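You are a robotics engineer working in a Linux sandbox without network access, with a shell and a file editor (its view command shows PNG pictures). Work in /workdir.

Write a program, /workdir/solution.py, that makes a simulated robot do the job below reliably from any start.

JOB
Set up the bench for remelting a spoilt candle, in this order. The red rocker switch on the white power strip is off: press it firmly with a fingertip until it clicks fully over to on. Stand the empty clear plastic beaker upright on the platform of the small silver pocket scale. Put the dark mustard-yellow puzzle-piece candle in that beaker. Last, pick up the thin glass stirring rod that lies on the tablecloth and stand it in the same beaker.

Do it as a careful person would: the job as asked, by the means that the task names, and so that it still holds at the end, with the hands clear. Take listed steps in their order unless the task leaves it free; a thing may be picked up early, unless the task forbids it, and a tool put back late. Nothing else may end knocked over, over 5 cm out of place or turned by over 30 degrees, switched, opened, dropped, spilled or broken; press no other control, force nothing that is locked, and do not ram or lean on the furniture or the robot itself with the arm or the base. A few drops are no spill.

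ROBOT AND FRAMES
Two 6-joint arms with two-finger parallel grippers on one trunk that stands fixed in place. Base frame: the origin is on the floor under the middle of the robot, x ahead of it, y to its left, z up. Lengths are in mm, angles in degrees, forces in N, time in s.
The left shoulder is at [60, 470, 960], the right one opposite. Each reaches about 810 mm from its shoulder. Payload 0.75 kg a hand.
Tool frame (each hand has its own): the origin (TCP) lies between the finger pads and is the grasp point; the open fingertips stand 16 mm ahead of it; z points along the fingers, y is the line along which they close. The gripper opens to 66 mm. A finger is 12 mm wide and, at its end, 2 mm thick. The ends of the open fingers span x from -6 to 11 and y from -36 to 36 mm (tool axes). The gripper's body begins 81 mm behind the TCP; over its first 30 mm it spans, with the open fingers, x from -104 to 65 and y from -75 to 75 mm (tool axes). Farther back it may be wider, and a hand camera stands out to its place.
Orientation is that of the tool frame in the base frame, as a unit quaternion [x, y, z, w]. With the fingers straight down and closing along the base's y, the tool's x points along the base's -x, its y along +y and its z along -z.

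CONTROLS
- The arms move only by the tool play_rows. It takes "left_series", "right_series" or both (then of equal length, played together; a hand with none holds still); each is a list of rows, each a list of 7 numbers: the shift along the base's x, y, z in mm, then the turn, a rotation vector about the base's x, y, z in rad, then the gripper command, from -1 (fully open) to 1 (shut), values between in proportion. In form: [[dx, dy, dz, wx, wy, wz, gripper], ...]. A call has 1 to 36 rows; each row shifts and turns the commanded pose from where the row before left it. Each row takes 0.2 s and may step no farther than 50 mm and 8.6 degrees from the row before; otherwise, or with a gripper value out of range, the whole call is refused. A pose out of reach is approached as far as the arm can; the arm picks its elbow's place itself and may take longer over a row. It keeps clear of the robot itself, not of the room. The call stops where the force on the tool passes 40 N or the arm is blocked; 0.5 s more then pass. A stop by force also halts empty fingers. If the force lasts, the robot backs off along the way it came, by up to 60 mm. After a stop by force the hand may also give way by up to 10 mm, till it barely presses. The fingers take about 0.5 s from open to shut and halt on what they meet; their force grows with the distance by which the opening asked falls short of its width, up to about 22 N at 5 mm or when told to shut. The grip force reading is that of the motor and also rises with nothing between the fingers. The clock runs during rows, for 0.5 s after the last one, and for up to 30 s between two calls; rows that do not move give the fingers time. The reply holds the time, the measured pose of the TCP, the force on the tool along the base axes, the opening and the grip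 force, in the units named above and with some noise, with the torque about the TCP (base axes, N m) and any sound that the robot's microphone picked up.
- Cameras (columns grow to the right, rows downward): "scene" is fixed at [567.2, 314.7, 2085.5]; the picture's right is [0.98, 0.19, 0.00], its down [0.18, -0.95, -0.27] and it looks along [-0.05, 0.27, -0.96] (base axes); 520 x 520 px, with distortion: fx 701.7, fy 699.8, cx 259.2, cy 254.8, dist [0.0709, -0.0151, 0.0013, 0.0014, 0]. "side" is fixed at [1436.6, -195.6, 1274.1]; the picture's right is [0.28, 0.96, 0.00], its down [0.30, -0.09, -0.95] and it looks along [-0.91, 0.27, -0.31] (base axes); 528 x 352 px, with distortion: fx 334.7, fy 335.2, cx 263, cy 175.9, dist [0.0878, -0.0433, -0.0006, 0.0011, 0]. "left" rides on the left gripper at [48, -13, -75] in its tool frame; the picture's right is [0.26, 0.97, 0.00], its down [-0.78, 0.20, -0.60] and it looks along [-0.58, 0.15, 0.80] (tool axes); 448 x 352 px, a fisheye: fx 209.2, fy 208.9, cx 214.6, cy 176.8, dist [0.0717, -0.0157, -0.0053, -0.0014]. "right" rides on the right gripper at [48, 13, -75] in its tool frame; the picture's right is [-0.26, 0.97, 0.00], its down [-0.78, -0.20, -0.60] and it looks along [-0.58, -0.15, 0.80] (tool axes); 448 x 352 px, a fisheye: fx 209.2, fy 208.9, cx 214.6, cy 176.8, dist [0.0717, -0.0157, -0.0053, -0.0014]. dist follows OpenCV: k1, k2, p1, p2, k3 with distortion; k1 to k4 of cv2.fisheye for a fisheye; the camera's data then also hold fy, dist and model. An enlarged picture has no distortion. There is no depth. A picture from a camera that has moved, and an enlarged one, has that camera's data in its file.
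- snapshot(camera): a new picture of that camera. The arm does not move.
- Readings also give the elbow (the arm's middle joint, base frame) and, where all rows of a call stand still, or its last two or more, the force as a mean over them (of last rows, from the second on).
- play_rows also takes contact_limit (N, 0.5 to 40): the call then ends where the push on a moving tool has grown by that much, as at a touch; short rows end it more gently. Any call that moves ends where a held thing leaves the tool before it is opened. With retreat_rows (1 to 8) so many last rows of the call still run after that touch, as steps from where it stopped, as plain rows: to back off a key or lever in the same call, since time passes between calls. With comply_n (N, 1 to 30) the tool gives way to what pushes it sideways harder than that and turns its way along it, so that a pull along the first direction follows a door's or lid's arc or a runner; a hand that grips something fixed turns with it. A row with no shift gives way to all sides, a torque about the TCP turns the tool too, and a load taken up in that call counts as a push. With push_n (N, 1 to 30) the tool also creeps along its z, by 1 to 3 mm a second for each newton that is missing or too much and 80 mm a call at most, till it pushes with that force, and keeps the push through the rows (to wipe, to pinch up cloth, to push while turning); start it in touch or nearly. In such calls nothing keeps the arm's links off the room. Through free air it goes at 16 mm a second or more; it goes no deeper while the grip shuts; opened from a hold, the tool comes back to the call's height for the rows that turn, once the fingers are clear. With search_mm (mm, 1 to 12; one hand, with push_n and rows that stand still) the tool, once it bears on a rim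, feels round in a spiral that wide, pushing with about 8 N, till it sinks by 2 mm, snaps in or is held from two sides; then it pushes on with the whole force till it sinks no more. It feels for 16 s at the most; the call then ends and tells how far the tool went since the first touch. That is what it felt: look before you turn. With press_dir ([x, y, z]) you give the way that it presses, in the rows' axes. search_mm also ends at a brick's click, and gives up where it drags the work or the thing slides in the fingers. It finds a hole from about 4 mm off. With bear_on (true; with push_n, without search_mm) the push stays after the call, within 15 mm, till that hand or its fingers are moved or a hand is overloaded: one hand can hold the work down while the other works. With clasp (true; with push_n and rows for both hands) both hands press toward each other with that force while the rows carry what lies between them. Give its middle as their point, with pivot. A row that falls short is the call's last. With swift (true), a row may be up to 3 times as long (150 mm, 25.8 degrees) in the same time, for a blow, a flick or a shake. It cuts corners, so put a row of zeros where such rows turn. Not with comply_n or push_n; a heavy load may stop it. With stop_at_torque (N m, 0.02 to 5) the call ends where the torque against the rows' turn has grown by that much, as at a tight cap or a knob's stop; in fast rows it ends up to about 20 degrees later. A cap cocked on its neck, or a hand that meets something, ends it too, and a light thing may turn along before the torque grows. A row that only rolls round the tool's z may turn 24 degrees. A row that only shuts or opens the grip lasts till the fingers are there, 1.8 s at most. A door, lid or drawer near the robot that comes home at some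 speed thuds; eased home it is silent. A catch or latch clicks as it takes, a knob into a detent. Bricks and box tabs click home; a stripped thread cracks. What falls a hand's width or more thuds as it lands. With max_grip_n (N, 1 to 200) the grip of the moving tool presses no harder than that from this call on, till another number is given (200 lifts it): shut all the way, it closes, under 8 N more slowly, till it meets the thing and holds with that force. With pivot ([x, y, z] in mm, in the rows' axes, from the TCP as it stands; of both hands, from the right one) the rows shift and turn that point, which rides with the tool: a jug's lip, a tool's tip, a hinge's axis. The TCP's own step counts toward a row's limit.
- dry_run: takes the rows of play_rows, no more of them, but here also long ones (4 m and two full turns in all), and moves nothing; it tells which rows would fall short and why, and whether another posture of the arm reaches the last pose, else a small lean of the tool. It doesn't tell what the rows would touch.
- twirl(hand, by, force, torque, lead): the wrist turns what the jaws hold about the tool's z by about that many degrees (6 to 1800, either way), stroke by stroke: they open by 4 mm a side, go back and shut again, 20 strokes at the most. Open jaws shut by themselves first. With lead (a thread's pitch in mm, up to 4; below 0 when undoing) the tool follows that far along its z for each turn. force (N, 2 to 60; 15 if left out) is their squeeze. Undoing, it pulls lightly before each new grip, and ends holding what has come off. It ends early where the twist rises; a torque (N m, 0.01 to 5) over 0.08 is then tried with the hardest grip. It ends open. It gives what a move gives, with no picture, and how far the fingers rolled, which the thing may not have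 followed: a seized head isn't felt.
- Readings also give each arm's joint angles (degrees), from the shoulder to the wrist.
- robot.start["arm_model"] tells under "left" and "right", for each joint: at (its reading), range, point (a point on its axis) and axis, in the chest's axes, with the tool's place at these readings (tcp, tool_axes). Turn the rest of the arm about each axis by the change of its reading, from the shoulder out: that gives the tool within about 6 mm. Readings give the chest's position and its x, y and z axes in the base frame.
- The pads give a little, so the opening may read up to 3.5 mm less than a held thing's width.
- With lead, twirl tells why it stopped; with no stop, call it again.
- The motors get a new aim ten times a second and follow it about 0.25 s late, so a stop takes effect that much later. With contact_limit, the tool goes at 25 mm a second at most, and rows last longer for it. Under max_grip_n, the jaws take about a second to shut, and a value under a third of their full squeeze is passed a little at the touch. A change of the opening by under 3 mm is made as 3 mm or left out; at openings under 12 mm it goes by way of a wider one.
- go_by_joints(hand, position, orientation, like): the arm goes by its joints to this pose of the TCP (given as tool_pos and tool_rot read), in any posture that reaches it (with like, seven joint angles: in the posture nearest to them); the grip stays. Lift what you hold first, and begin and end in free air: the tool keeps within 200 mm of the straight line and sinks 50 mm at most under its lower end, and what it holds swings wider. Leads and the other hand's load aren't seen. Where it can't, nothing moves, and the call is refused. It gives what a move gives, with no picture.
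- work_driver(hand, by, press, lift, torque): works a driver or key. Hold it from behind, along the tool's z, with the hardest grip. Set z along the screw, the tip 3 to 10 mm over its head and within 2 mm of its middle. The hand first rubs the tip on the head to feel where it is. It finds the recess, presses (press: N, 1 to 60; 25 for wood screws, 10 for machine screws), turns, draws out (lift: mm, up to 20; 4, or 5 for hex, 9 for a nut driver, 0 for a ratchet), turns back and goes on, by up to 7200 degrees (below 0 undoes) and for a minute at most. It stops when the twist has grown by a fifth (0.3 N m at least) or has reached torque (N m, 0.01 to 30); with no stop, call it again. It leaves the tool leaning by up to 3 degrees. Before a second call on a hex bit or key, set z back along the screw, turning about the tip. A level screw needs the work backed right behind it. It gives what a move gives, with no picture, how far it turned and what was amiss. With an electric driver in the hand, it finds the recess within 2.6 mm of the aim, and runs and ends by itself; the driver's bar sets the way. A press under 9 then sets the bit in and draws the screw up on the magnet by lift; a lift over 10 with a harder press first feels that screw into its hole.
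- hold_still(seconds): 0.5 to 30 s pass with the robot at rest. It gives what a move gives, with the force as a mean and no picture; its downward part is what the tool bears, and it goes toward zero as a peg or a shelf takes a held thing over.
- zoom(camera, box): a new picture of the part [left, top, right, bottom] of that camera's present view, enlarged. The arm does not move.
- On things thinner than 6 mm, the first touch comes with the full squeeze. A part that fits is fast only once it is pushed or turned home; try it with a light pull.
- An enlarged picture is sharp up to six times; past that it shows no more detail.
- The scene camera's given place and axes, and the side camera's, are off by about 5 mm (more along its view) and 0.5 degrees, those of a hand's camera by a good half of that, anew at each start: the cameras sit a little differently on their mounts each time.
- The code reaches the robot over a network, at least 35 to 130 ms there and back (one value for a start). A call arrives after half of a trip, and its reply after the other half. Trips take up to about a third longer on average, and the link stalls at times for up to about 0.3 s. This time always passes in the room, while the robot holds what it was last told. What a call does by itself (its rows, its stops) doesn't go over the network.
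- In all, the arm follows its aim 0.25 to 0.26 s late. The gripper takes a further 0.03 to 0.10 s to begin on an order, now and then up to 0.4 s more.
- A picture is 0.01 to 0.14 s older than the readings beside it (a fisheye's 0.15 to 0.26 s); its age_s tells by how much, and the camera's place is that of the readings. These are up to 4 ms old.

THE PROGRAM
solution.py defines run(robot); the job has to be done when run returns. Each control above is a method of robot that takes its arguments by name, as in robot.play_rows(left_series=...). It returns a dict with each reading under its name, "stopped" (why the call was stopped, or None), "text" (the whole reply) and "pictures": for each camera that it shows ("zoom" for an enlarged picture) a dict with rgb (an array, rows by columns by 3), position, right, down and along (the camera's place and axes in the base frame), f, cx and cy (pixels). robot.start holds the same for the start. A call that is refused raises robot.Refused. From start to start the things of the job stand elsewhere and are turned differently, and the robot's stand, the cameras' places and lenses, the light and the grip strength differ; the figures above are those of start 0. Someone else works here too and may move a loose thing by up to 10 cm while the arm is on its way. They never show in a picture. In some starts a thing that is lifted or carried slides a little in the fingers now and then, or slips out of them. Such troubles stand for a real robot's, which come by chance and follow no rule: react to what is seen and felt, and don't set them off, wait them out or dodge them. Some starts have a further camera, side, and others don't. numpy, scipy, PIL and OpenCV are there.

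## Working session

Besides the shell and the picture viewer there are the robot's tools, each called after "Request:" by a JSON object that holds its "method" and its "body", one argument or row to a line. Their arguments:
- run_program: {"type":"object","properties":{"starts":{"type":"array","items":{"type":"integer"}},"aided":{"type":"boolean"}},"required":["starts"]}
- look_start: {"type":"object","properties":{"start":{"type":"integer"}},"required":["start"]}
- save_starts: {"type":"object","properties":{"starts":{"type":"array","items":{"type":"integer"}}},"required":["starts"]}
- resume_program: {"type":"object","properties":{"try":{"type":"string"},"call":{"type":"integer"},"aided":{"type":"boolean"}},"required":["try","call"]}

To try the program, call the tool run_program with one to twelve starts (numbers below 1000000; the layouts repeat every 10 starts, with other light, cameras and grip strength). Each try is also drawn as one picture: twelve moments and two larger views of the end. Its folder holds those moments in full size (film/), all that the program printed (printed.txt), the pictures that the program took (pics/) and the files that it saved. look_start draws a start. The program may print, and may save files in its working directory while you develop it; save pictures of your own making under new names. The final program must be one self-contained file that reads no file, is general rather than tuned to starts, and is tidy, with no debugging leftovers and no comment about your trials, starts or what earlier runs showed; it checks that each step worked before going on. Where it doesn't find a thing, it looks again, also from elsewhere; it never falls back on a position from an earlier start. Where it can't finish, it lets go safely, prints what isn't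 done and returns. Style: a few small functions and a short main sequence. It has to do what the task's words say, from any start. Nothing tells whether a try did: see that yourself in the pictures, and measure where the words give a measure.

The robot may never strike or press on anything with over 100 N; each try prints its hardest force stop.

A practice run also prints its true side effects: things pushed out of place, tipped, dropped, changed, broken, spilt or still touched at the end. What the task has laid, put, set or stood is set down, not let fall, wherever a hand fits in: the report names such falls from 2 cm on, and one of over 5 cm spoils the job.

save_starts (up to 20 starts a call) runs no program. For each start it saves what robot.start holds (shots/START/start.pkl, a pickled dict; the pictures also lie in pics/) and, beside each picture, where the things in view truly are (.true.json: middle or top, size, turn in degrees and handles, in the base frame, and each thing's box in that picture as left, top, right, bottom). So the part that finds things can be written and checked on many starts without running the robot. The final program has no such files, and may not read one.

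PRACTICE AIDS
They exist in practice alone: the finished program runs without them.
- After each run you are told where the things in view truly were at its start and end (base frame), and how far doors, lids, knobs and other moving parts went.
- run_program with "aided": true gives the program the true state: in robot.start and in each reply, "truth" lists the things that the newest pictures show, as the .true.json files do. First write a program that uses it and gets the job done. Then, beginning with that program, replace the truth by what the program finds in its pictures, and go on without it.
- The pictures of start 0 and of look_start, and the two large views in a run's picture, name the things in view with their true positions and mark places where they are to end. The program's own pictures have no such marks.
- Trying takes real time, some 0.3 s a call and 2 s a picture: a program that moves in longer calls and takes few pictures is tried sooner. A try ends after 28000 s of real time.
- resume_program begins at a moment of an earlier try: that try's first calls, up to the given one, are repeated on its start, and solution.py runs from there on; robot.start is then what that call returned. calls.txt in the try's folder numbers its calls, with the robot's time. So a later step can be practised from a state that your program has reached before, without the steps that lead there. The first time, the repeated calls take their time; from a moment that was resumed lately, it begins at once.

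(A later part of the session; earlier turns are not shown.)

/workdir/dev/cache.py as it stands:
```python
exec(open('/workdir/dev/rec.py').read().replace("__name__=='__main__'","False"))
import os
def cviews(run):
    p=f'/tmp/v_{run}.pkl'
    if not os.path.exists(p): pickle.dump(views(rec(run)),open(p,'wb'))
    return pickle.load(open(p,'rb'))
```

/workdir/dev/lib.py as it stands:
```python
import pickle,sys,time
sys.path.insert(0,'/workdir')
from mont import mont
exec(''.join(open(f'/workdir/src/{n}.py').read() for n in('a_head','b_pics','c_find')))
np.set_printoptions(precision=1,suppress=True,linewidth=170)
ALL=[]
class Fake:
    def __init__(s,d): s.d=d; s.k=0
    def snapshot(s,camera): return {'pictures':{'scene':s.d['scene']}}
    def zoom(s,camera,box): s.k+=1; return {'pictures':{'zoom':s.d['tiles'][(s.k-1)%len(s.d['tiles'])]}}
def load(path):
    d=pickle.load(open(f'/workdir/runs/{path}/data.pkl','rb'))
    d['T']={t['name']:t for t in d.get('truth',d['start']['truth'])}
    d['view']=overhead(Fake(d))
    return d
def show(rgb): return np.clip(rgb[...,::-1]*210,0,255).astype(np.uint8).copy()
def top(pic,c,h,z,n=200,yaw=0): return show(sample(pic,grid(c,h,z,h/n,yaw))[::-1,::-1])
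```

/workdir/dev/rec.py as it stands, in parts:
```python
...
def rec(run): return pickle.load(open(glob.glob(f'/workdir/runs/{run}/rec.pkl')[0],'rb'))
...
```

Request:
{"method": "run_program", "body": {
  "starts": [56,50,61,62,63,66],
  "aided": true
}}

```text
start 56: the program ran to its end; ended at 203 s after 190 calls; force stops 0; side effects: none; picture: runs/020_start56/film.png
truly, at the start (base frame, mm): power strip switch middle [569.0, 413.0, 790.0], turned to -12.0 degrees (shut -12.0, open 12.0); plastic beaker middle [429.0, 30.0, 805.0], turned -148.0 degrees; scale platform top [554.0, 170.0, 777.0], turned -90.0 degrees; puzzle piece candle middle [407.0, -51.0, 782.0], turned -165.0 degrees; glass stirring rod middle [325.0, 130.0, 762.0], turned -90.0 degrees; wax beaker top [429.0, 30.0, 764.0], turned -148.0 degrees; scale power key middle [490.0, 184.0, 775.0], slid to -0.0 (shut 0.0, open 2.0); tare key middle [490.0, 156.0, 775.0], slid to -0.0 (shut 0.0, open 2.0); pocket scale middle [530.0, 170.0, 768.0], turned -90.0 degrees; hot plate cord middle [588.0, 357.0, 749.0]; paper tissue middle [623.0, -37.0, 762.0], its own corners [[645.0, 8.0, 760.0], [641.0, 9.0, 761.0], [640.0, 9.0, 761.0], [644.0, 7.0, 762.0]], 29% lying open; paper tissue middle [624.0, -52.0, 765.0], its own corners [[638.0, -4.0, 762.0], [634.0, -4.0, 762.0], [634.0, -4.0, 763.0], [638.0, -5.0, 764.0]], 28% lying open; power strip middle [613.0, 413.0, 774.0], turned -90.0 degrees; paper tissue middle [631.0, -64.0, 767.0], its own corners [[635.0, -14.0, 766.0], [631.0, -14.0, 766.0], [631.0, -14.0, 767.0], [635.0, -15.0, 767.0]], 29% lying open; hot plate plug middle [650.0, 413.0, 790.0], turned -90.0 degrees
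truly, at the end (base frame, mm): power strip switch middle [569.0, 413.0, 790.0], turned to 12.0 degrees (shut -12.0, open 12.0); plastic beaker middle [558.0, 166.0, 822.0], turned -134.0 degrees; scale platform top [554.0, 170.0, 777.0], turned -90.0 degrees; puzzle piece candle middle [554.0, 165.0, 803.0], turned 150.0 degrees; glass stirring rod middle [577.0, 166.0, 849.0], turned -64.0 degrees; wax beaker top [558.0, 166.0, 781.0], turned -134.0 degrees
truly, parts that move: power strip switch turns from -12 (shut) to 12 (open) degrees: -12 at the start, -12 to 12 on the way, 12 at the end; scale power key slides from 0 (shut) to 2 (open) mm: -0 at the start, -0 to -0 on the way, -0 at the end; tare key slides from 0 (shut) to 2 (open) mm: -0 at the start, -0 to -0 on the way, -0 at the end; heat dial turns from 0 (shut) to 180 (open) degrees: 0 at the start, 0 to 0 on the way, 0 at the end
Done.

start 50: the program ran to its end; ended at 251 s after 236 calls; force stops 0; side effects: none; picture: runs/020_start50/film.png
truly, at the start (base frame, mm): power strip switch middle [464.0, 836.0, 790.0], turned to -12.0 degrees (shut -12.0, open 12.0); plastic beaker middle [734.0, 498.0, 805.0], turned -144.0 degrees; scale platform top [625.0, 653.0, 777.0], turned -45.0 degrees; puzzle piece candle middle [616.0, 418.0, 782.0], turned 100.0 degrees; glass stirring rod middle [491.0, 463.0, 762.0], turned -45.0 degrees; wax beaker top [734.0, 498.0, 764.0], turned -144.0 degrees
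truly, at the end (base frame, mm): power strip switch middle [464.0, 836.0, 790.0], turned to 12.0 degrees (shut -12.0, open 12.0); plastic beaker middle [629.0, 655.0, 822.0], turned -158.0 degrees; scale platform top [625.0, 653.0, 777.0], turned -45.0 degrees; puzzle piece candle middle [633.0, 658.0, 803.0], turned -165.0 degrees; glass stirring rod middle [647.0, 661.0, 850.0], turned -118.0 degrees; wax beaker top [629.0, 655.0, 781.0], turned -158.0 degrees
truly, parts that move: power strip switch turns from -12 (shut) to 12 (open) degrees: -12 at the start, -12 to 12 on the way, 12 at the end; scale power key slides from 0 (shut) to 2 (open) mm: -0 at the start, -0 to -0 on the way, -0 at the end; tare key slides from 0 (shut) to 2 (open) mm: -0 at the start, -0 to -0 on the way, -0 at the end; heat dial turns from 0 (shut) to 180 (open) degrees: 0 at the start, 0 to 0 on the way, 0 at the end
the rod is no longer seen where it was
the rod is no longer seen where it was
Done.

start 61: the program ran to its end; ended at 217 s after 202 calls; force stops 0; side effects: none; picture: runs/020_start61/film.png
truly, at the start (base frame, mm): power strip switch middle [519.0, 263.0, 790.0], turned to -12.0 degrees (shut -12.0, open 12.0); plastic beaker middle [398.0, -105.0, 805.0], turned -34.0 degrees; scale platform top [504.0, 20.0, 777.0], turned -90.0 degrees; puzzle piece candle middle [312.0, -108.0, 782.0], turned 60.0 degrees; glass stirring rod middle [275.0, -20.0, 762.0], turned -90.0 degrees; wax beaker top [398.0, -105.0, 764.0], turned -34.0 degrees; scale power key middle [440.0, 34.0, 775.0], slid to -0.0 (shut 0.0, open 2.0); tare key middle [440.0, 6.0, 775.0], slid to -0.0 (shut 0.0, open 2.0); pocket scale middle [480.0, 20.0, 768.0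], turned -90.0 degrees; hot plate cord middle [538.0, 207.0, 749.0]; power strip middle [563.0, 263.0, 774.0], turned -90.0 degrees; hot plate plug middle [600.0, 263.0, 790.0], turned -90.0 degrees; empty tealight tin middle [663.0, 302.0, 847.0], turned -74.0 degrees; empty tealight tin middle [653.0, 322.0, 840.0], turned -91.0 degrees; empty tealight tin middle [675.0, 306.0, 868.0], turned -93.0 degrees
truly, at the end (base frame, mm): power strip switch middle [519.0, 263.0, 790.0], turned to 12.0 degrees (shut -12.0, open 12.0); plastic beaker middle [500.0, 13.0, 822.0], turned -4.0 degrees; scale platform top [504.0, 20.0, 777.0], turned -90.0 degrees; puzzle piece candle middle [497.0, 12.0, 803.0], turned 131.0 degrees; glass stirring rod middle [492.0, 30.0, 848.0], turned -34.0 degrees; wax beaker top [500.0, 13.0, 781.0], turned -4.0 degrees
truly, parts that move: power strip switch turns from -12 (shut) to 12 (open) degrees: -12 at the start, -12 to 12 on the way, 12 at the end; scale power key slides from 0 (shut) to 2 (open) mm: -0 at the start, -0 to -0 on the way, -0 at the end; tare key slides from 0 (shut) to 2 (open) mm: -0 at the start, -0 to -0 on the way, -0 at the end; heat dial turns from 0 (shut) to 180 (open) degrees: 0 at the start, 0 to 0 on the way, 0 at the end
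Done.

start 62: the program ran to its end; ended at 364 s after 324 calls; force stops 0; side effects: puzzle candle mustard on the floor; picture: runs/020_start62/film.png
truly, at the start (base frame, mm): power strip switch middle [519.0, 263.0, 790.0], turned to -12.0 degrees (shut -12.0, open 12.0); plastic beaker middle [473.0, -116.0, 805.0], turned 112.0 degrees; scale platform top [504.0, 20.0, 777.0], turned -90.0 degrees; puzzle piece candle middle [352.0, 81.0, 782.0], turned 2.0 degrees; glass stirring rod middle [275.0, -20.0, 762.0], turned -90.0 degrees; wax beaker top [473.0, -116.0, 764.0], turned 112.0 degrees; tare key middle [440.0, 6.0, 775.0], slid to -0.0 (shut 0.0, open 2.0); scale power key middle [440.0, 34.0, 775.0], slid to -0.0 (shut 0.0, open 2.0); pocket scale middle [480.0, 20.0, 768.0], turned -90.0 degrees; hot plate cord middle [538.0, 207.0, 749.0]; power strip middle [563.0, 263.0, 774.0], turned -90.0 degrees; paper tissue middle [573.0, -187.0, 762.0], its own corners [[595.0, -142.0, 760.0], [591.0, -141.0, 761.0], [590.0, -141.0, 761.0], [594.0, -143.0, 762.0]], 29% lying open; paper tissue middle [574.0, -202.0, 765.0], its own corners [[588.0, -154.0, 762.0], [584.0, -154.0, 762.0], [584.0, -154.0, 763.0], [588.0, -155.0, 764.0]], 28% lying open; hot plate plug middle [600.0, 263.0, 790.0], turned -90.0 degrees; paper tissue middle [581.0, -214.0, 767.0], its own corners [[585.0, -164.0, 766.0], [581.0, -164.0, 766.0], [581.0, -164.0, 767.0], [585.0, -165.0, 767.0]], 29% lying open
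truly, at the end (base frame, mm): power strip switch middle [519.0, 262.0, 790.0], turned to 12.0 degrees (shut -12.0, open 12.0); plastic beaker middle [507.0, 22.0, 822.0], turned 84.0 degrees; scale platform top [504.0, 20.0, 777.0], turned -90.0 degrees; puzzle piece candle middle [115.0, 597.0, 17.0], turned -44.0 degrees; glass stirring rod middle [275.0, -20.0, 762.0], turned -90.0 degrees; wax beaker top [507.0, 22.0, 781.0], turned 84.0 degrees
truly, parts that move: power strip switch turns from -12 (shut) to 12 (open) degrees: -12 at the start, -12 to 12 on the way, 12 at the end; tare key slides from 0 (shut) to 2 (open) mm: -0 at the start, -0 to -0 on the way, -0 at the end; scale power key slides from 0 (shut) to 2 (open) mm: -0 at the start, -0 to -0 on the way, -0 at the end; heat dial turns from 0 (shut) to 180 (open) degrees: 0 at the start, 0 to 0 on the way, 0 at the end
the left arm was stopped (stopped in row 29 (left hand): the held thing left the tool; the commanded pose is now the measured one)
the candle is not to be seen
the candle is not to be seen
the candle is not to be seen
the candle is not to be seen
the candle is not to be seen
Not done: put the candle in the beaker; stand the rod in the beaker

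start 63: the program ran to its end; ended at 214 s after 205 calls; force stops 0; side effects: none; picture: runs/020_start63/film.png
truly, at the start (base frame, mm): power strip switch middle [519.0, 263.0, 790.0], turned to -12.0 degrees (shut -12.0, open 12.0); plastic beaker middle [474.0, -96.0, 805.0], turned -159.0 degrees; scale platform top [504.0, 20.0, 777.0], turned -90.0 degrees; puzzle piece candle middle [454.0, -178.0, 782.0], turned 109.0 degrees; glass stirring rod middle [275.0, -20.0, 762.0], turned -90.0 degrees; wax beaker top [474.0, -96.0, 764.0], turned -159.0 degrees; scale power key middle [440.0, 34.0, 775.0], slid to -0.0 (shut 0.0, open 2.0); tare key middle [440.0, 6.0, 775.0], slid to -0.0 (shut 0.0, open 2.0); pocket scale middle [480.0, 20.0, 768.0], turned -90.0 degrees; hot plate cord middle [538.0, 207.0, 749.0]; power strip middle [563.0, 263.0, 774.0], turned -90.0 degrees
truly, at the end (base frame, mm): power strip switch middle [519.0, 263.0, 790.0], turned to 12.0 degrees (shut -12.0, open 12.0); plastic beaker middle [501.0, 22.0, 822.0], turned -131.0 degrees; scale platform top [504.0, 20.0, 777.0], turned -90.0 degrees; puzzle piece candle middle [503.0, 22.0, 804.0], turned -134.0 degrees; glass stirring rod middle [516.0, 32.0, 848.0], turned -37.0 degrees; wax beaker top [501.0, 22.0, 781.0], turned -131.0 degrees
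truly, parts that move: power strip switch turns from -12 (shut) to 12 (open) degrees: -12 at the start, -12 to 12 on the way, 12 at the end; scale power key slides from 0 (shut) to 2 (open) mm: -0 at the start, -0 to -0 on the way, -0 at the end; tare key slides from 0 (shut) to 2 (open) mm: -0 at the start, -0 to -0 on the way, -0 at the end; heat dial turns from 0 (shut) to 180 (open) degrees: 0 at the start, 0 to 0 on the way, 0 at the end
Done.

start 66: the program ran to its end; ended at 220 s after 207 calls; force stops 0; side effects: none; picture: runs/020_start66/film.png
truly, at the start (base frame, mm): power strip switch middle [569.0, 413.0, 790.0], turned to -12.0 degrees (shut -12.0, open 12.0); plastic beaker middle [429.0, 30.0, 805.0], turned -148.0 degrees; scale platform top [554.0, 170.0, 777.0], turned -90.0 degrees; puzzle piece candle middle [407.0, -51.0, 782.0], turned -165.0 degrees; glass stirring rod middle [325.0, 130.0, 762.0], turned -90.0 degrees; wax beaker top [429.0, 30.0, 764.0], turned -148.0 degrees; tare key middle [490.0, 156.0, 775.0], slid to -0.0 (shut 0.0, open 2.0); scale power key middle [490.0, 184.0, 775.0], slid to -0.0 (shut 0.0, open 2.0); paper tissue middle [624.0, -52.0, 765.0], its own corners [[638.0, -4.0, 762.0], [634.0, -4.0, 762.0], [634.0, -4.0, 763.0], [638.0, -5.0, 764.0]], 28% lying open; paper tissue middle [623.0, -37.0, 762.0], its own corners [[645.0, 8.0, 760.0], [641.0, 9.0, 761.0], [640.0, 9.0, 761.0], [644.0, 7.0, 762.0]], 29% lying open; pocket scale middle [530.0, 170.0, 768.0], turned -90.0 degrees; paper tissue middle [631.0, -64.0, 767.0], its own corners [[635.0, -14.0, 766.0], [631.0, -14.0, 766.0], [631.0, -14.0, 767.0], [635.0, -15.0, 767.0]], 29% lying open; hot plate cord middle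 [588.0, 357.0, 749.0]; power strip middle [613.0, 413.0, 774.0], turned -90.0 degrees; hot plate plug middle [650.0, 413.0, 790.0], turned -90.0 degrees; empty tealight tin middle [713.0, 452.0, 847.0], turned -74.0 degrees
truly, at the end (base frame, mm): power strip switch middle [569.0, 412.0, 790.0], turned to 12.0 degrees (shut -12.0, open 12.0); plastic beaker middle [556.0, 164.0, 822.0], turned -142.0 degrees; scale platform top [554.0, 170.0, 777.0], turned -90.0 degrees; puzzle piece candle middle [550.0, 163.0, 803.0], turned 146.0 degrees; glass stirring rod middle [559.0, 145.0, 849.0], turned -30.0 degrees; wax beaker top [556.0, 164.0, 781.0], turned -142.0 degrees
truly, parts that move: power strip switch turns from -12 (shut) to 12 (open) degrees: -12 at the start, -12 to 12 on the way, 12 at the end; tare key slides from 0 (shut) to 2 (open) mm: -0 at the start, -0 to -0 on the way, -0 at the end; scale power key slides from 0 (shut) to 2 (open) mm: -0 at the start, -0 to -0 on the way, -0 at the end; heat dial turns from 0 (shut) to 180 (open) degrees: 0 at the start, 0 to 0 on the way, 0 at the end
the rod is no longer seen where it was
Done.
```

```bash
cd /workdir && grep -n "STEP put the candle" -m1 -A32 runs/020_start62/log.txt | cut -c1-260; cat dev/rec.py
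```

```text
84:STEP put the candle in the beaker
85-on scale Thing(at=array([508.5,  23.6, 777. ], dtype=float32), yaw=0, score=0.48192456, fallen=False) [507.5  19.6 777. ]
86-find candle Thing(at=array([350.7,  82.2, 760. ]), yaw=0, score=0.9378581, fallen=False)
87-way candle 2.85 34.02 left [-180.   25.    0.] [-1.4  0.  36. ] goal [ 4.2 -4.3 68. ] giver 0.59 left taker 33.03 left
88-  #112 t=105 l n=34 tip [352.9  85.  863.6] lag [-0.3  1.5  6.2] ang [-180.2   26.1   -1.6] F [ 3.5 -2.   5.6] w 34.0 
89-  look #114 sure=True jump [-4.2 -1.   1.4] [-0.2  0.5  0.1] tip [348.7  84.  865. ] q [46.1, 45.1, 0.0, 58.3, 16.9, 96.4, -136.5]
90-  #115 t=106 l n=2 tip [348.2  84.5 832.4] lag [-0.9  2.   6.4] ang [-179.8   25.8   -1.2] F [ 3.1 -3.3  6.9] w 34.0 
91-  #116 t=108 l n=2 tip [348.9  82.2 816.4] lag [-1.4  2.   4.9] ang [-180.4   24.9   -0. ] F [ 2.  -1.9  4.3] w 34.0 
92-  look #118 sure=True jump [-0.1 -0.1  0.1] [ 0. -0.  0.] tip [348.8  82.1 816.6] q [46.3, 47.1, 0.0, 63.6, 16.5, 87.3, -139.3]
93-sight candle Thing(at=array([350.2,  81.2, 760. ]), yaw=4, score=0.91221344, fallen=False) was [350.7  82.2 760. ] 0 located True
94-  #120 t=109 l n=1 tip [349.   81.9 809.1] lag [-1.1  2.2  4.5] ang [-180.3   24.9   -0.1] F [ 3.6 -3.3  4.2] w 34.0 
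95-  #121 t=110 l n=1 tip [349.2  81.5 802. ] lag [-0.8  2.1  4.4] ang [-180.3   24.9   -0. ] F [ 2.8 -2.1  5.9] w 34.0 
96-  #122 t=111 l n=1 tip [349.2  81.4 796.4] lag [-0.4  2.3  4.8] ang [-180.3   24.9   -0. ] F [ 2.7 -1.7  6. ] w 34.0 
97-  #123 t=112 l n=0 tip [348.7  81.5 795. ] lag [-0.9  2.4  3.4] ang [-180.    24.9    0.1] F [10.5 -7.9  7.9] w 12.0 
98-  #124 t=114 l n=5 tip [352.4  74.1 823.3] lag [ -5.7   6.5 -19. ] ang [-180.4   23.2    2.7] F [ 11.1 -13.3  -5.8] w 12.0 
99-  #125 t=115 l n=1 tip [353.   72.1 831.6] lag [ -6.4   6.3 -20.5] ang [-180.4   22.9    3.5] F [ 7.9 -8.1 -6.8] w 12.4 
100-  #126 t=122 l n=39 tip [463.3  39.8 929.7] lag [0. 0. 0.] ang [-86.8  23.6  -2.5] F [-5.3  5.4 -2.3] w 0.0 stopped in row 29 (left hand): the held thing left the tool; the commanded pose is now the measured one heard: thud, thud, thud
101-TROUBLE the left arm was stopped (stopped in row 29 (left hand): the held thing left the tool; the commanded pose is now the measured one)
102-  #127 t=126 l n=19 tip [ 240.9  447.1 1109.7] lag [ 4.2 -2.7  8.9] ang [-0.6  0.5  1. ] F [ 7.7 -2.   0.3] w 0.0 
103-on scale Thing(at=array([508.5,  23.6, 777. ], dtype=float32), yaw=0, score=0.48567238, fallen=False) [507.5  19.6 777. ]
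104-on scale Thing(at=array([508.5,  23.6, 777. ], dtype=float32), yaw=0, score=0.48567238, fallen=False) [507.5  19.6 777. ]
105-patch 0 False
106-on scale Thing(at=array([508.5,  23.6, 777. ], dtype=float32), yaw=0, score=0.48567238, fallen=False) [507.5  19.6 777. ]
107-patch 0 False
108-STEP put the candle in the beaker
109-on scale Thing(at=array([508.5,  23.6, 777. ], dtype=float32), yaw=0, score=0.48567238, fallen=False) [507.5  19.6 777. ]
110-find candle None
111-find candle None
112-find candle None
113-  #148 t=136 l n=14 tip [298.6  60.5 989.7] lag [ 1.2 -0.4 10. ] ang [-60.1   0.2   0.8] F [-9.  18.1 -7.3] w 0.0 
114-  look #150 sure=True jump [ 2.4  6.6 -1.1] [ 0.  -0.9 -0.2] tip [301.   67.2 988.6] q [60.3, 22.7, 0.0, 69.0, -1.6, 88.0, -1.7]
115-  #151 t=140 l n=14 tip [ 240.2  448.9 1105.9] lag [ 2.9 -3.2  8.9] ang [-0.7  0.   1.2] F [ 3.1 -2.3 -6.3] w 0.0 
116-find candle None
exec(open('/workdir/dev/lib.py').read())
import glob
def rec(run): return pickle.load(open(glob.glob(f'/workdir/runs/{run}/rec.pkl')[0],'rb'))
def pics(R,a=0,b=9999,scene=False):
    out=[]
    for i,(n,k,r) in enumerate(R['rec']):
        if a<=i+1<=b and n in('snapshot','zoom') and (scene or k['camera']!='scene'):
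            im=list(r['pictures'].values())[0]['rgb'][...,::-1].copy(); cv2.putText(im,str(i+1),(3,16),0,0.6,(0,255,255),2); out.append(im)
    return out
NAMES={'b':'plastic beaker','c':'puzzle piece candle','r':'glass stirring rod','s':'pocket scale','w':'power strip switch'}
def truth(R,keys,a=0,b=9999):
    last={}
    for i,(n,k,r) in enumerate(R['rec']):
        if a<=i+1<=b and isinstance(r,dict):
            for t in r.get('truth',[]):
                for key in keys:
                    if t['name']==NAMES[key]:
                        s=f"{key} {[int(x) for x in t['centre']]} yaw {t.get('yaw')} tilt {t.get('tilt')} z {t.get('foot_top_z')}"
                        if last.get(key)!=s: print(i+1,s)
                        last[key]=s
if __name__=='__main__':
    R=rec(sys.argv[1]); a,b=int(sys.argv[2]),int(sys.argv[3])
    if int(sys.argv[4]): mont(pics(R,a,b),'/workdir/pics/a.png',int(sys.argv[4]),int(sys.argv[5]))
    if len(sys.argv)>6: truth(R,sys.argv[6],a,b)
class FakeRec:
    def __init__(s,R,i): s.R=R; s.i=i
    def snapshot(s,camera): s.i+=1; return s.R['rec'][s.i-1][2]
    def zoom(s,camera,box): s.i+=1; return s.R['rec'][s.i-1][2]
def views(R):
    "[(index, stitched view, truth dict)]"
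    out=[]
    for i,(n,k,r) in enumerate(R['rec']):
        if n=='snapshot' and k['camera']=='scene':
            out.append((i,overhead(FakeRec(R,i)),{t['name']:t for t in r.get('truth',[])}))
    return out
def looks(R):
    "[(index, located wide pic, zoom pic or None, truth, look record)]"
    out=[]
    for i,(n,k,r) in enumerate(R['rec']):
        if n=='look':
            raw=list(R['rec'][i-1][2]['pictures'].values())[0]; pic=dict(r,rgb=balanced(raw)['rgb']); z=None
            if i+1<len(R['rec']) and R['rec'][i+1][0]=='zoom' and R['rec'][i+1][1]['camera']!='scene':
                zr=R['rec'][i+1][2]['pictures']['zoom']; spin=axes(pic)@axes(raw).T
                z=placed(balanced(zr),pic['position'],spin@axes(zr))
            out.append((i+1,pic,z,{t['name']:t for t in R['rec'][i-1][2].get('truth',[])},k))
    return out
```

View /workdir/runs/020_start62/film.png

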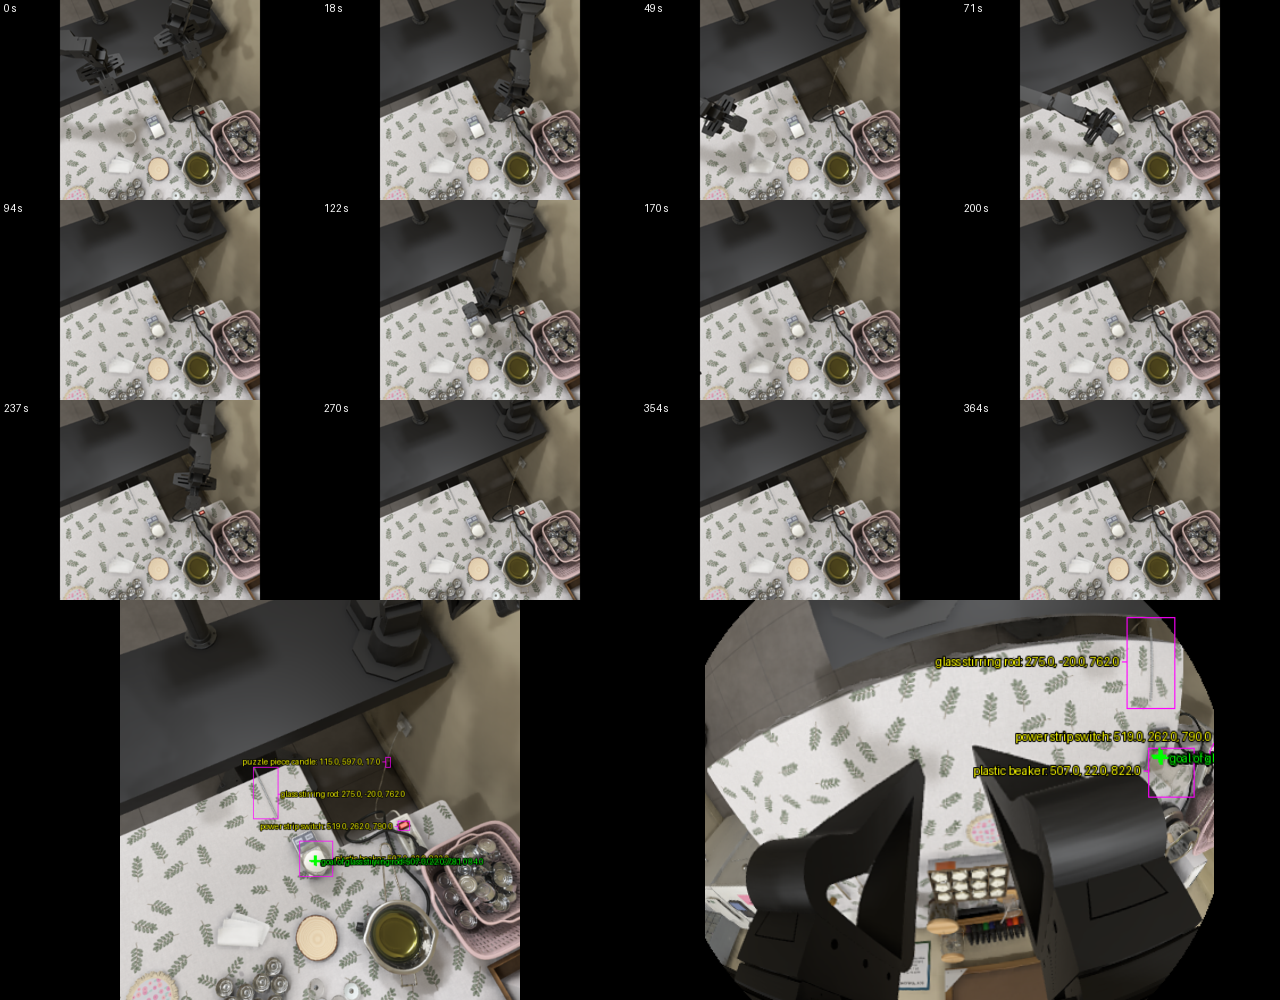

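```bash
cd /workdir && cat dev/inhand.py; python3 dev/rec.py 020_start62 120 135 0 0 c; python3 - <<'E'
import pickle
R=pickle.load(open('/workdir/runs/020_start62/rec.pkl','rb'))
print(R['rec'][125][2]['text'][:900])
print([t for t in R['rec'][124][2]['truth'] if 'candle' in t['name']])
E
```

```text
exec(open('/workdir/dev/cache.py').read())
import re
key=sys.argv[1]; brief=key.isupper(); key=key.lower()
lo,hi={'b':(2,8),'c':(9,16),'r':(2,7)}[key]
for run in sys.argv[2:]:
    R=rec(run); est=R['est']; L=open(f'/workdir/runs/{run}/log.txt').read()
    m=re.search(r'find scale Thing\(at=array\(\[(.*?)\]',L); sc=np.array([float(x) for x in m.group(1).split(',')])
    off=np.array([t for t in R['start']['truth'] if t['name']=='scale platform'][0]['top'])-sc
    print(run,'off',off); rows=[]
    for i in sorted(est):
        e=est[i]; r=R['rec'][i-1][2]; T={t['name']:t for t in r.get('truth',[])}.get(NAMES[key]); g=list(R['rec'][i-1][1].values())[0][-1][6]
        if T is None or not lo<e['width']<hi or g<0.99: continue
        c=np.array(T['centre'])-off
        if np.linalg.norm(c-e['tip'])>70: continue
        rows.append(f"   {i} z {round(e['tip'][2])} w {e['width']} in hand {e['rot'].T@(c-e['tip'])} tilt {T['tilt']} foot z {T['foot_top_z'][0]} at {c}")
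    print('\n'.join(rows[:2]+rows[-1:] if brief else rows))
120 c [352, 81, 782] yaw 2.0 tilt 0 z [760.0, 804.0]
123 c [352, 81, 782] yaw 2.0 tilt 0 z [760.0, 805.0]
124 c [356, 74, 811] yaw 2.0 tilt 3 z [788.0, 834.0]
125 c [356, 71, 816] yaw 0.0 tilt 3 z [793.0, 838.0]
126 c [124, 594, 18] yaw -46.0 tilt 141 z [-13.0, 50.0]
127 c [115, 597, 17] yaw -44.0 tilt 137 z [-14.0, 48.0]
time: 121.8
left_tool_pos: [461.8, 45.3, 944.7]
left_tool_rot: [0.681, 0.703, -0.15, 0.135]
left_contact_force: [-5.3, 5.4, -2.3]
left_torque: [-0.19, -0.18, 0.09]
left_grip_width: 0.0
left_finger_force: 25.2
left_joint angles: [40.5, 38.6, 0.0, 57.0, 19.2, 70.5, -51.9]
left_elbow: [237.9, 318.1, 1157.1]
right_tool_pos: [242.3, -449.6, 1120.5]
right_tool_rot: [0.006, 1.0, 0.015, -0.009]
right_contact_force: [2.8, 1.6, 4.9]
right_torque: [-0.08, 0.37, -0.01]
right_grip_width: 23.7
right_finger_force: 0.0
right_joint angles: [4.4, -31.2, 0.0, 107.2, 1.8, 104.9, 5.5]
right_elbow: [-44.1, -478.0, 1247.1]
left joints allow a turn about the tool's z of: [120.0, -220.0]
chest position: [0.0, -0.1, 960.1]
chest axes: [[1.0, 0.0, 0.0], [0.0, 1.0, 0.0], [0.0, 0.0, 1.0]]
heard: thud, thud, thud
stopped in row 29 (left hand): the held thing left the tool; the commanded pose is now the measured one
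[{'name': 'puzzle piece candle', 'centre': [356.0, 71.0, 816.0], 'size': [44.0, 13.0, 44.0], 'yaw': 0.0, 'tilt': 3, 'foot_top_z': [793.0, 838.0]}]
```

```bash
cd /workdir && python3 dev/inhand.py C 018_start40 018_start41 018_start43 018_start48 018_start49 019_start50 019_start52 019_start54 019_start55 019_start56 019_start57 020_start56 020_start50 020_start61 020_start62 020_start63 020_start66 2>&1 | cut -c1-170
```

```text
018_start40 off [-10.    8.2   0. ]
   109 z 791 w 12.2 in hand [11.2  1.3  4.2] tilt 2 foot z 760.0 at [625.  408.8 783. ]
   110 z 825 w 12.2 in hand [11.6  0.8  4.4] tilt 6 foot z 794.0 at [634.  407.8 817. ]
   127 z 846 w 12.2 in hand [9.9 1.7 6.4] tilt 1 foot z 814.0 at [638.  645.8 837. ]
018_start41 off [ 2.3 -4.8  0. ]
   124 z 794 w 12.4 in hand [12.8 -0.2  5.9] tilt 10 foot z 760.0 at [ 312.7 -104.2  783. ]
   125 z 817 w 12.4 in hand [12.  -0.7  5.2] tilt 12 foot z 782.0 at [ 313.7 -109.2  806. ]
   137 z 846 w 12.4 in hand [9.5 1.2 6.5] tilt 5 foot z 812.0 at [503.7  26.8 836. ]
018_start43 off [10.9  1.1  0. ]
   116 z 793 w 12.1 in hand [11.7  2.9  4.5] tilt 1 foot z 760.0 at [ 443.1 -179.1  782. ]
   117 z 826 w 12.1 in hand [10.9  2.8  3.5] tilt 5 foot z 794.0 at [ 453.1 -174.1  817. ]
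   132 z 855 w 12.1 in hand [11.1  0.2  4. ] tilt 2 foot z 822.0 at [492.1  19.9 845. ]
018_start48 off [-3.9  5.4  0. ]
   95 z 796 w 12.4 in hand [ 7.9 -1.2 10.7] tilt 18 foot z 760.0 at [369.9 -77.4 784. ]
   96 z 819 w 12.4 in hand [ 7.9 -1.2 11.1] tilt 20 foot z 783.0 at [373.9 -82.4 807. ]
   107 z 841 w 12.4 in hand [ 8.3 -0.6 10.3] tilt 2 foot z 805.0 at [509.9  62.6 828. ]
018_start49 off [11.8  4.5  0. ]
   103 z 795 w 11.9 in hand [ 8.3 -3.3 11.4] tilt 1 foot z 760.0 at [366.2 191.5 782. ]
   104 z 829 w 11.9 in hand [ 8.  -3.4 11.4] tilt 5 foot z 793.0 at [375.2 185.5 816. ]
   122 z 835 w 11.9 in hand [ 5.5 -1.8 14.4] tilt 2 foot z 797.0 at [548.2 162.5 820. ]
019_start50 off [-13.2 -15.3   0. ]
   109 z 795 w 12.2 in hand [12.6  0.8  9. ] tilt 2 foot z 760.0 at [629.2 433.3 782. ]
   110 z 824 w 12.2 in hand [12.5 -0.   8.9] tilt 4 foot z 788.0 at [637.2 431.3 811. ]
   128 z 843 w 12.2 in hand [ 7.4 -0.3  8.8] tilt 2 foot z 809.0 at [641.2 671.3 832. ]
019_start52 off [ 7.1 -2.4  0. ]
   114 z 796 w 12.2 in hand [11.9 -0.1  9.4] tilt 1 foot z 760.0 at [344.9  83.4 782. ]
   115 z 822 w 12.2 in hand [11.4  0.3  9.2] tilt 2 foot z 786.0 at [348.9  75.4 809. ]
   128 z 844 w 11.9 in hand [13.3 -0.9 10.8] tilt 1 foot z 807.0 at [495.9  25.4 829. ]
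019_start54 off [-0.8  6.4  0. ]
   117 z 796 w 11.9 in hand [ 2.5  1.2 14. ] tilt 1 foot z 760.0 at [319.8 -76.4 782. ]
   118 z 818 w 11.9 in hand [ 2.2  0.5 14.1] tilt 3 foot z 782.0 at [320.8 -82.4 805. ]
   134 z 850 w 11.8 in hand [ 0.2 -0.5 15.3] tilt 1 foot z 813.0 at [506.8  13.6 836. ]
019_start55 off [-1.2 -3.   0. ]
   109 z 796 w 12.1 in hand [10.1 -4.1 11.9] tilt 0 foot z 760.0 at [332.2  42.  782. ]
   110 z 824 w 12.1 in hand [ 9.8 -4.9 11.6] tilt 3 foot z 786.0 at [336.2  34.  810. ]
   121 z 838 w 12.1 in hand [ 7.4 -1.  10.1] tilt 0 foot z 803.0 at [558.2 168.  826. ]
019_start56 off [3.8 7.3 0. ]
   105 z 796 w 11.9 in hand [ 9.9  1.6 10.4] tilt 14 foot z 760.0 at [405.2 -61.3 783. ]
   106 z 817 w 11.9 in hand [10.8  2.1 10.7] tilt 17 foot z 780.0 at [407.2 -65.3 803. ]
   107 z 833 w 11.9 in hand [12.1  2.4 15.5] tilt 18 foot z 790.0 at [410.2 -69.3 814. ]
019_start57 off [-3.6 -5.4  0. ]
   113 z 796 w 12.1 in hand [10.   2.5 11.2] tilt 2 foot z 760.0 at [416.6 127.4 783. ]
   114 z 829 w 12.1 in hand [ 9.8  2.2 12.1] tilt 5 foot z 791.0 at [423.6 119.4 814. ]
   128 z 836 w 12.1 in hand [10.  -1.  14.2] tilt 2 foot z 798.0 at [509.6  73.4 820. ]
020_start56 off [3.8 7.3 0. ]
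   109 z 795 w 12.2 in hand [ 8.1  1.3 10.2] tilt 19 foot z 760.0 at [405.2 -61.3 783. ]
   110 z 817 w 12.2 in hand [9.3 1.7 9.9] tilt 20 foot z 781.0 at [407.2 -66.3 804. ]
   130 z 839 w 12.2 in hand [ 8.9 -0.8 10.8] tilt 6 foot z 802.0 at [553.2 158.7 826. ]
020_start50 off [-13.2 -15.3   0. ]
   112 z 793 w 12.2 in hand [9.3 0.1 7.2] tilt 3 foot z 760.0 at [628.2 432.3 783. ]
   113 z 820 w 12.2 in hand [10.1 -0.3  8.3] tilt 5 foot z 786.0 at [635.2 431.3 809. ]
   139 z 842 w 12.2 in hand [7.  0.8 8.5] tilt 1 foot z 808.0 at [645.2 673.3 831. ]
020_start61 off [ 8.8 -5.7  0. ]
   120 z 796 w 12.0 in hand [10.9  1.7  8.9] tilt 10 foot z 760.0 at [ 307.2 -104.3  783. ]
   121 z 816 w 12.0 in hand [10.4  1.4  9. ] tilt 11 foot z 780.0 at [ 307.2 -108.3  803. ]
   140 z 847 w 12.0 in hand [8.8 0.2 8.7] tilt 5 foot z 811.0 at [491.2  18.7 835. ]
020_start62 off [-3.5  1.4  0. ]
   123 z 795 w 12.0 in hand [11.7  1.8  8.9] tilt 0 foot z 760.0 at [355.5  79.6 782. ]
   124 z 823 w 12.0 in hand [11.4  0.9  8.6] tilt 3 foot z 788.0 at [359.5  72.6 811. ]
   125 z 832 w 12.4 in hand [12.1  1.5 11.9] tilt 3 foot z 793.0 at [359.5  69.6 816. ]
020_start63 off [-3.6 11.4  0. ]
   130 z 796 w 12.2 in hand [13.7  2.5  7. ] tilt 1 foot z 760.0 at [ 458.6 -188.4  782. ]
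   131 z 822 w 12.2 in hand [13.2  2.3  6.8] tilt 2 foot z 786.0 at [ 467.6 -185.4  809. ]
   155 z 852 w 11.8 in hand [20.9 -0.8 16.3] tilt 0 foot z 805.0 at [503.6  10.6 827. ]
020_start66 off [-11.4   5.3   0. ]
   113 z 792 w 12.4 in hand [ 7.7 -2.7  5.9] tilt 18 foot z 761.0 at [418.4 -56.3 785. ]
   114 z 831 w 12.4 in hand [ 7.4 -2.7  6.6] tilt 21 foot z 801.0 at [426.4 -64.3 824. ]
   134 z 838 w 12.4 in hand [ 6.8 -1.2  5. ] tilt 5 foot z 807.0 at [566.4 156.7 831. ]
```

```bash
cd /workdir && RUNS="018_start40 018_start41 018_start43 018_start48 018_start49 019_start50 019_start52 019_start54 019_start55 019_start56 019_start57 020_start56 020_start50 020_start61 020_start62 020_start63 020_start66"; python3 dev/inhand.py B $RUNS 2>&1 | cut -c1-90 | awk '/off/{printf "\n%s",$1; next} {sub(/foot.*/,""); sub(/^ +/,""); sub(/ z [0-9]+/,""); printf " | %s",$0}'; echo; python3 dev/inhand.py R $RUNS 2>&1 | cut -c1-90 | awk '/off/{printf "\n%s",$1; next} {sub(/foot.*/,""); sub(/^ +/,""); sub(/ z [0-9]+/,""); printf " | %s",$0}'; echo; python3 dev/inhand.py c 020_start63 019_start52 | cut -c1-120
```

```text
018_start40 | 70 w 5.0 in hand [ 26.  -24.6  18. ] tilt 3  | 71 w 5.0 in hand [ 26.7 -24.2  17.9] tilt 5  | 79 w 5.0 in hand [ 25.2 -27.2  18.9] tilt 4 
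018_start41 | 86 w 4.0 in hand [ 20.3 -28.2  22.4] tilt 2  | 87 w 4.0 in hand [ 20.5 -27.8  23.8] tilt 4  | 98 w 4.0 in hand [ 19.8 -30.2  24.4] tilt 3 
018_start43 | 74 w 3.5 in hand [ 19.  -29.1  25.2] tilt 2  | 75 w 3.1 in hand [ 19.5 -28.4  25.2] tilt 3  | 84 w 3.1 in hand [ 18.2 -28.5  24.6] tilt 2 
018_start48 | 59 w 4.4 in hand [ 22.5 -27.1  22.7] tilt 2  | 60 w 4.4 in hand [ 23.1 -26.3  23.7] tilt 3  | 71 w 4.4 in hand [ 23.7 -26.7  24.5] tilt 1 
018_start49 | 65 w 3.0 in hand [ 15.8 -28.4  24.5] tilt 2  | 66 w 3.0 in hand [ 15.8 -27.2  25.4] tilt 3  | 78 w 3.0 in hand [ 15.  -28.7  23.4] tilt 3 
019_start50 | 62 w 5.0 in hand [ 24.8 -27.   21.8] tilt 3  | 63 w 4.8 in hand [ 25.9 -26.3  23.3] tilt 4  | 76 w 4.6 in hand [ 26.8 -26.4  22.7] tilt 3 
019_start52 | 75 w 3.8 in hand [18.5 26.9 23.8] tilt 3  | 76 w 3.8 in hand [18.2 26.6 24.2] tilt 4  | 87 w 3.8 in hand [18.8 27.3 26. ] tilt 3 
019_start54 | 70 w 3.0 in hand [18.2 27.8 24.7] tilt 3  | 71 w 3.0 in hand [18.8 27.4 25.6] tilt 4  | 82 w 3.0 in hand [19.6 27.4 26. ] tilt 2 
019_start55 | 68 w 3.5 in hand [22.7 26.5 23.4] tilt 2  | 69 w 3.5 in hand [22.6 23.9 23.6] tilt 3  | 82 w 3.5 in hand [24.5 25.7 21.1] tilt 2 
019_start56 | 64 w 3.4 in hand [ 12.6 -27.3  27.2] tilt 2  | 65 w 3.4 in hand [ 11.9 -28.2  26.7] tilt 3  | 75 w 3.4 in hand [ 11.2 -27.7  27.5] tilt 2 
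019_start57 | 69 w 3.4 in hand [16.8 28.1 22.9] tilt 2  | 70 w 3.4 in hand [17.4 27.6 23.1] tilt 4  | 84 w 3.4 in hand [17.9 28.1 23.3] tilt 3 
020_start56 | 67 w 3.1 in hand [ 11.7 -27.2  28.8] tilt 2  | 68 w 3.1 in hand [ 12.2 -27.4  28.7] tilt 4  | 81 w 2.7 in hand [ 12.  -28.2  28.4] tilt 2 
020_start50 | 64 w 5.1 in hand [ 25.7 -26.4  20.1] tilt 3  | 65 w 5.0 in hand [ 26.1 -26.3  20.7] tilt 4  | 83 w 5.0 in hand [ 26.  -28.   20.3] tilt 5 
020_start61 | 70 w 4.1 in hand [20.4 27.7 23.8] tilt 1  | 71 w 4.1 in hand [20.6 27.  23.7] tilt 2  | 86 w 3.8 in hand [20.5 27.2 23.5] tilt 0 
020_start62 | 78 w 3.7 in hand [16.9 26.  23.8] tilt 4  | 79 w 3.7 in hand [17.  25.6 23.3] tilt 5  | 97 w 3.7 in hand [17.2 28.8 23. ] tilt 4 
020_start63 | 79 w 4.2 in hand [ 17.6 -28.3  26.5] tilt 1  | 80 w 3.8 in hand [ 18.1 -28.7  26.4] tilt 3  | 102 w 4.2 in hand [ 18.5 -28.   25.4] tilt 3 
020_start66 | 67 w 3.3 in hand [ 8.9 27.2 28.4] tilt 2  | 68 w 3.3 in hand [ 9.3 26.2 28.5] tilt 2  | 82 w 3.1 in hand [11.2 27.  27.6] tilt 2 

018_start40 | 157 w 3.6 in hand [36.8  1.8  6.7] tilt 90  | 158 w 3.6 in hand [36.2  2.2  8. ] tilt 92  | 173 w 3.6 in hand [47.8  2.1 -1.7] tilt 173 
018_start41 | 163 w 3.7 in hand [40.   2.5  4.1] tilt 90  | 164 w 3.7 in hand [40.   2.3  4.8] tilt 91  | 180 w 3.7 in hand [39.1 -0.4  7. ] tilt 174 
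018_start43 | 162 w 3.5 in hand [37.  -0.3  3.4] tilt 90  | 163 w 3.5 in hand [37.2 -0.9  3.3] tilt 92  | 179 w 3.5 in hand [45.  -0.1  1.6] tilt 174 
018_start48 | 136 w 3.6 in hand [-36.5   0.7   4.9] tilt 90  | 137 w 3.6 in hand [-37.    1.4   5.2] tilt 91  | 152 w 3.6 in hand [-46.   -0.4   3.8] tilt 171 
018_start49 | 191 w 3.6 in hand [-25.5  -0.3   4. ] tilt 90  | 192 w 3.6 in hand [-25.3  -0.2   3.8] tilt 91  | 207 w 3.6 in hand [-33.1   2.7  -2.4] tilt 173 
019_start50 | 
019_start52 | 185 w 3.5 in hand [-33.5   1.3   5. ] tilt 90  | 186 w 3.5 in hand [-33.6   1.3   4. ] tilt 91  | 212 w 3.5 in hand [-34.6   2.7   5.1] tilt 173 
019_start54 | 162 w 3.5 in hand [37.8 -0.8  4.1] tilt 90  | 163 w 3.5 in hand [37.7 -0.8  4.5] tilt 91  | 187 w 3.4 in hand [38.7  0.6  3.3] tilt 173 
019_start55 | 150 w 3.5 in hand [39.2 -0.7  3.4] tilt 90  | 151 w 3.5 in hand [38.8 -1.3  2.5] tilt 92  | 176 w 3.5 in hand [38.5 -2.3  1.6] tilt 173 
019_start56 | 
019_start57 | 156 w 3.9 in hand [-34.3  -1.    4.2] tilt 90  | 157 w 3.7 in hand [-35.3  -1.3   4.5] tilt 91  | 183 w 3.6 in hand [-35.3  -2.6   3.3] tilt 172 
020_start56 | 161 w 3.4 in hand [34.4  1.4  3.8] tilt 90  | 162 w 3.4 in hand [35.2  1.7  5. ] tilt 92  | 191 w 3.4 in hand [40.1 -0.1 -0.4] tilt 176 
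020_start50 | 210 w 3.4 in hand [40.5 -1.   9.5] tilt 90  | 211 w 3.4 in hand [40.3 -1.3 10.4] tilt 92  | 240 w 3.4 in hand [37.2  1.   8.9] tilt 7 
020_start61 | 180 w 3.6 in hand [38.6  0.8  8.3] tilt 90  | 181 w 3.6 in hand [39.8  0.8  8.4] tilt 91  | 206 w 3.4 in hand [42.5 -4.3  5.5] tilt 173 
020_start62 | 
020_start63 | 183 w 3.5 in hand [38.4 -1.8  4.1] tilt 90  | 184 w 3.5 in hand [38.1 -1.   4.8] tilt 91  | 208 w 3.2 in hand [41.8 -1.3  4.6] tilt 173 
020_start66 | 181 w 3.8 in hand [-36.9  -0.5   4. ] tilt 90  | 182 w 3.6 in hand [-37.8  -1.6   4.5] tilt 94  | 210 w 3.6 in hand [-46.7  -0.1  -1.5] tilt 3 
020_start63 off [-3.6 11.4  0. ]
   130 z 796 w 12.2 in hand [13.7  2.5  7. ] tilt 1 foot z 760.0 at [ 458.6 -188.4  782. ]
   131 z 822 w 12.2 in hand [13.2  2.3  6.8] tilt 2 foot z 786.0 at [ 467.6 -185.4  809. ]
   132 z 832 w 12.2 in hand [12.9  1.6  7.2] tilt 3 foot z 796.0 at [ 468.6 -184.4  819. ]
   134 z 963 w 11.8 in hand [17.9 -3.  12.8] tilt 4 foot z 918.0 at [506.6   7.6 942. ]
   137 z 928 w 11.8 in hand [17.3 -2.6 12.9] tilt 3 foot z 883.0 at [503.6   8.6 907. ]
   138 z 909 w 11.8 in hand [17.8 -2.6 13.1] tilt 1 foot z 866.0 at [501.6   7.6 888. ]
   139 z 916 w 11.8 in hand [17.8 -2.7 12.4] tilt 1 foot z 873.0 at [502.6   8.6 896. ]
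   143 z 919 w 11.8 in hand [18.  -0.5 14. ] tilt 1 foot z 875.0 at [504.6  10.6 897. ]
   144 z 918 w 11.8 in hand [17.7 -0.5 13.4] tilt 1 foot z 874.0 at [503.6  12.6 897. ]
   145 z 917 w 11.8 in hand [18.3 -1.2 13.6] tilt 1 foot z 873.0 at [504.6  12.6 895. ]
   146 z 909 w 11.8 in hand [17.9 -0.6 14. ] tilt 1 foot z 865.0 at [503.6  12.6 887. ]
   147 z 903 w 11.8 in hand [18.3 -0.9 13.3] tilt 1 foot z 859.0 at [503.6  11.6 882. ]
   148 z 897 w 11.8 in hand [18.3 -0.4 13.6] tilt 1 foot z 853.0 at [503.6  12.6 875. ]
   149 z 889 w 11.8 in hand [18.  -0.8 13.5] tilt 1 foot z 845.0 at [503.6  11.6 868. ]
   150 z 882 w 11.8 in hand [17.5 -0.7 13.7] tilt 1 foot z 838.0 at [503.6  11.6 861. ]
   151 z 875 w 11.8 in hand [20.1 -0.6 17. ] tilt 0 foot z 828.0 at [503.6  11.6 850. ]
   152 z 869 w 11.8 in hand [20.2 -0.9 17.3] tilt 0 foot z 821.0 at [503.6  10.6 843. ]
   153 z 862 w 11.8 in hand [20.4 -0.6 17.1] tilt 0 foot z 814.0 at [503.6  10.6 836. ]
   154 z 856 w 11.8 in hand [20.8 -0.8 16.7] tilt 0 foot z 808.0 at [503.6  10.6 830. ]
   155 z 852 w 11.8 in hand [20.9 -0.8 16.3] tilt 0 foot z 805.0 at [503.6  10.6 827. ]
019_start52 off [ 7.1 -2.4  0. ]
   114 z 796 w 12.2 in hand [11.9 -0.1  9.4] tilt 1 foot z 760.0 at [344.9  83.4 782. ]
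   115 z 822 w 12.2 in hand [11.4  0.3  9.2] tilt 2 foot z 786.0 at [348.9  75.4 809. ]
   116 z 834 w 12.2 in hand [10.9 -0.1  9.3] tilt 4 foot z 798.0 at [349.9  72.4 821. ]
   118 z 949 w 11.9 in hand [18.  -1.   9.4] tilt 2 foot z 910.0 at [490.9  33.4 933. ]
   121 z 919 w 11.9 in hand [13.1 -0.9 10.4] tilt 1 foot z 881.0 at [494.9  28.4 904. ]
   122 z 918 w 11.9 in hand [13.1 -0.8 10.3] tilt 1 foot z 880.0 at [496.9  25.4 903. ]
   126 z 864 w 11.9 in hand [13.3 -0.9 10.6] tilt 1 foot z 826.0 at [495.9  25.4 849. ]
   127 z 859 w 11.9 in hand [13.3 -0.6 10.2] tilt 1 foot z 821.0 at [495.9  25.4 844. ]
   128 z 844 w 11.9 in hand [13.3 -0.9 10.8] tilt 1 foot z 807.0 at [495.9  25.4 829. ]
```

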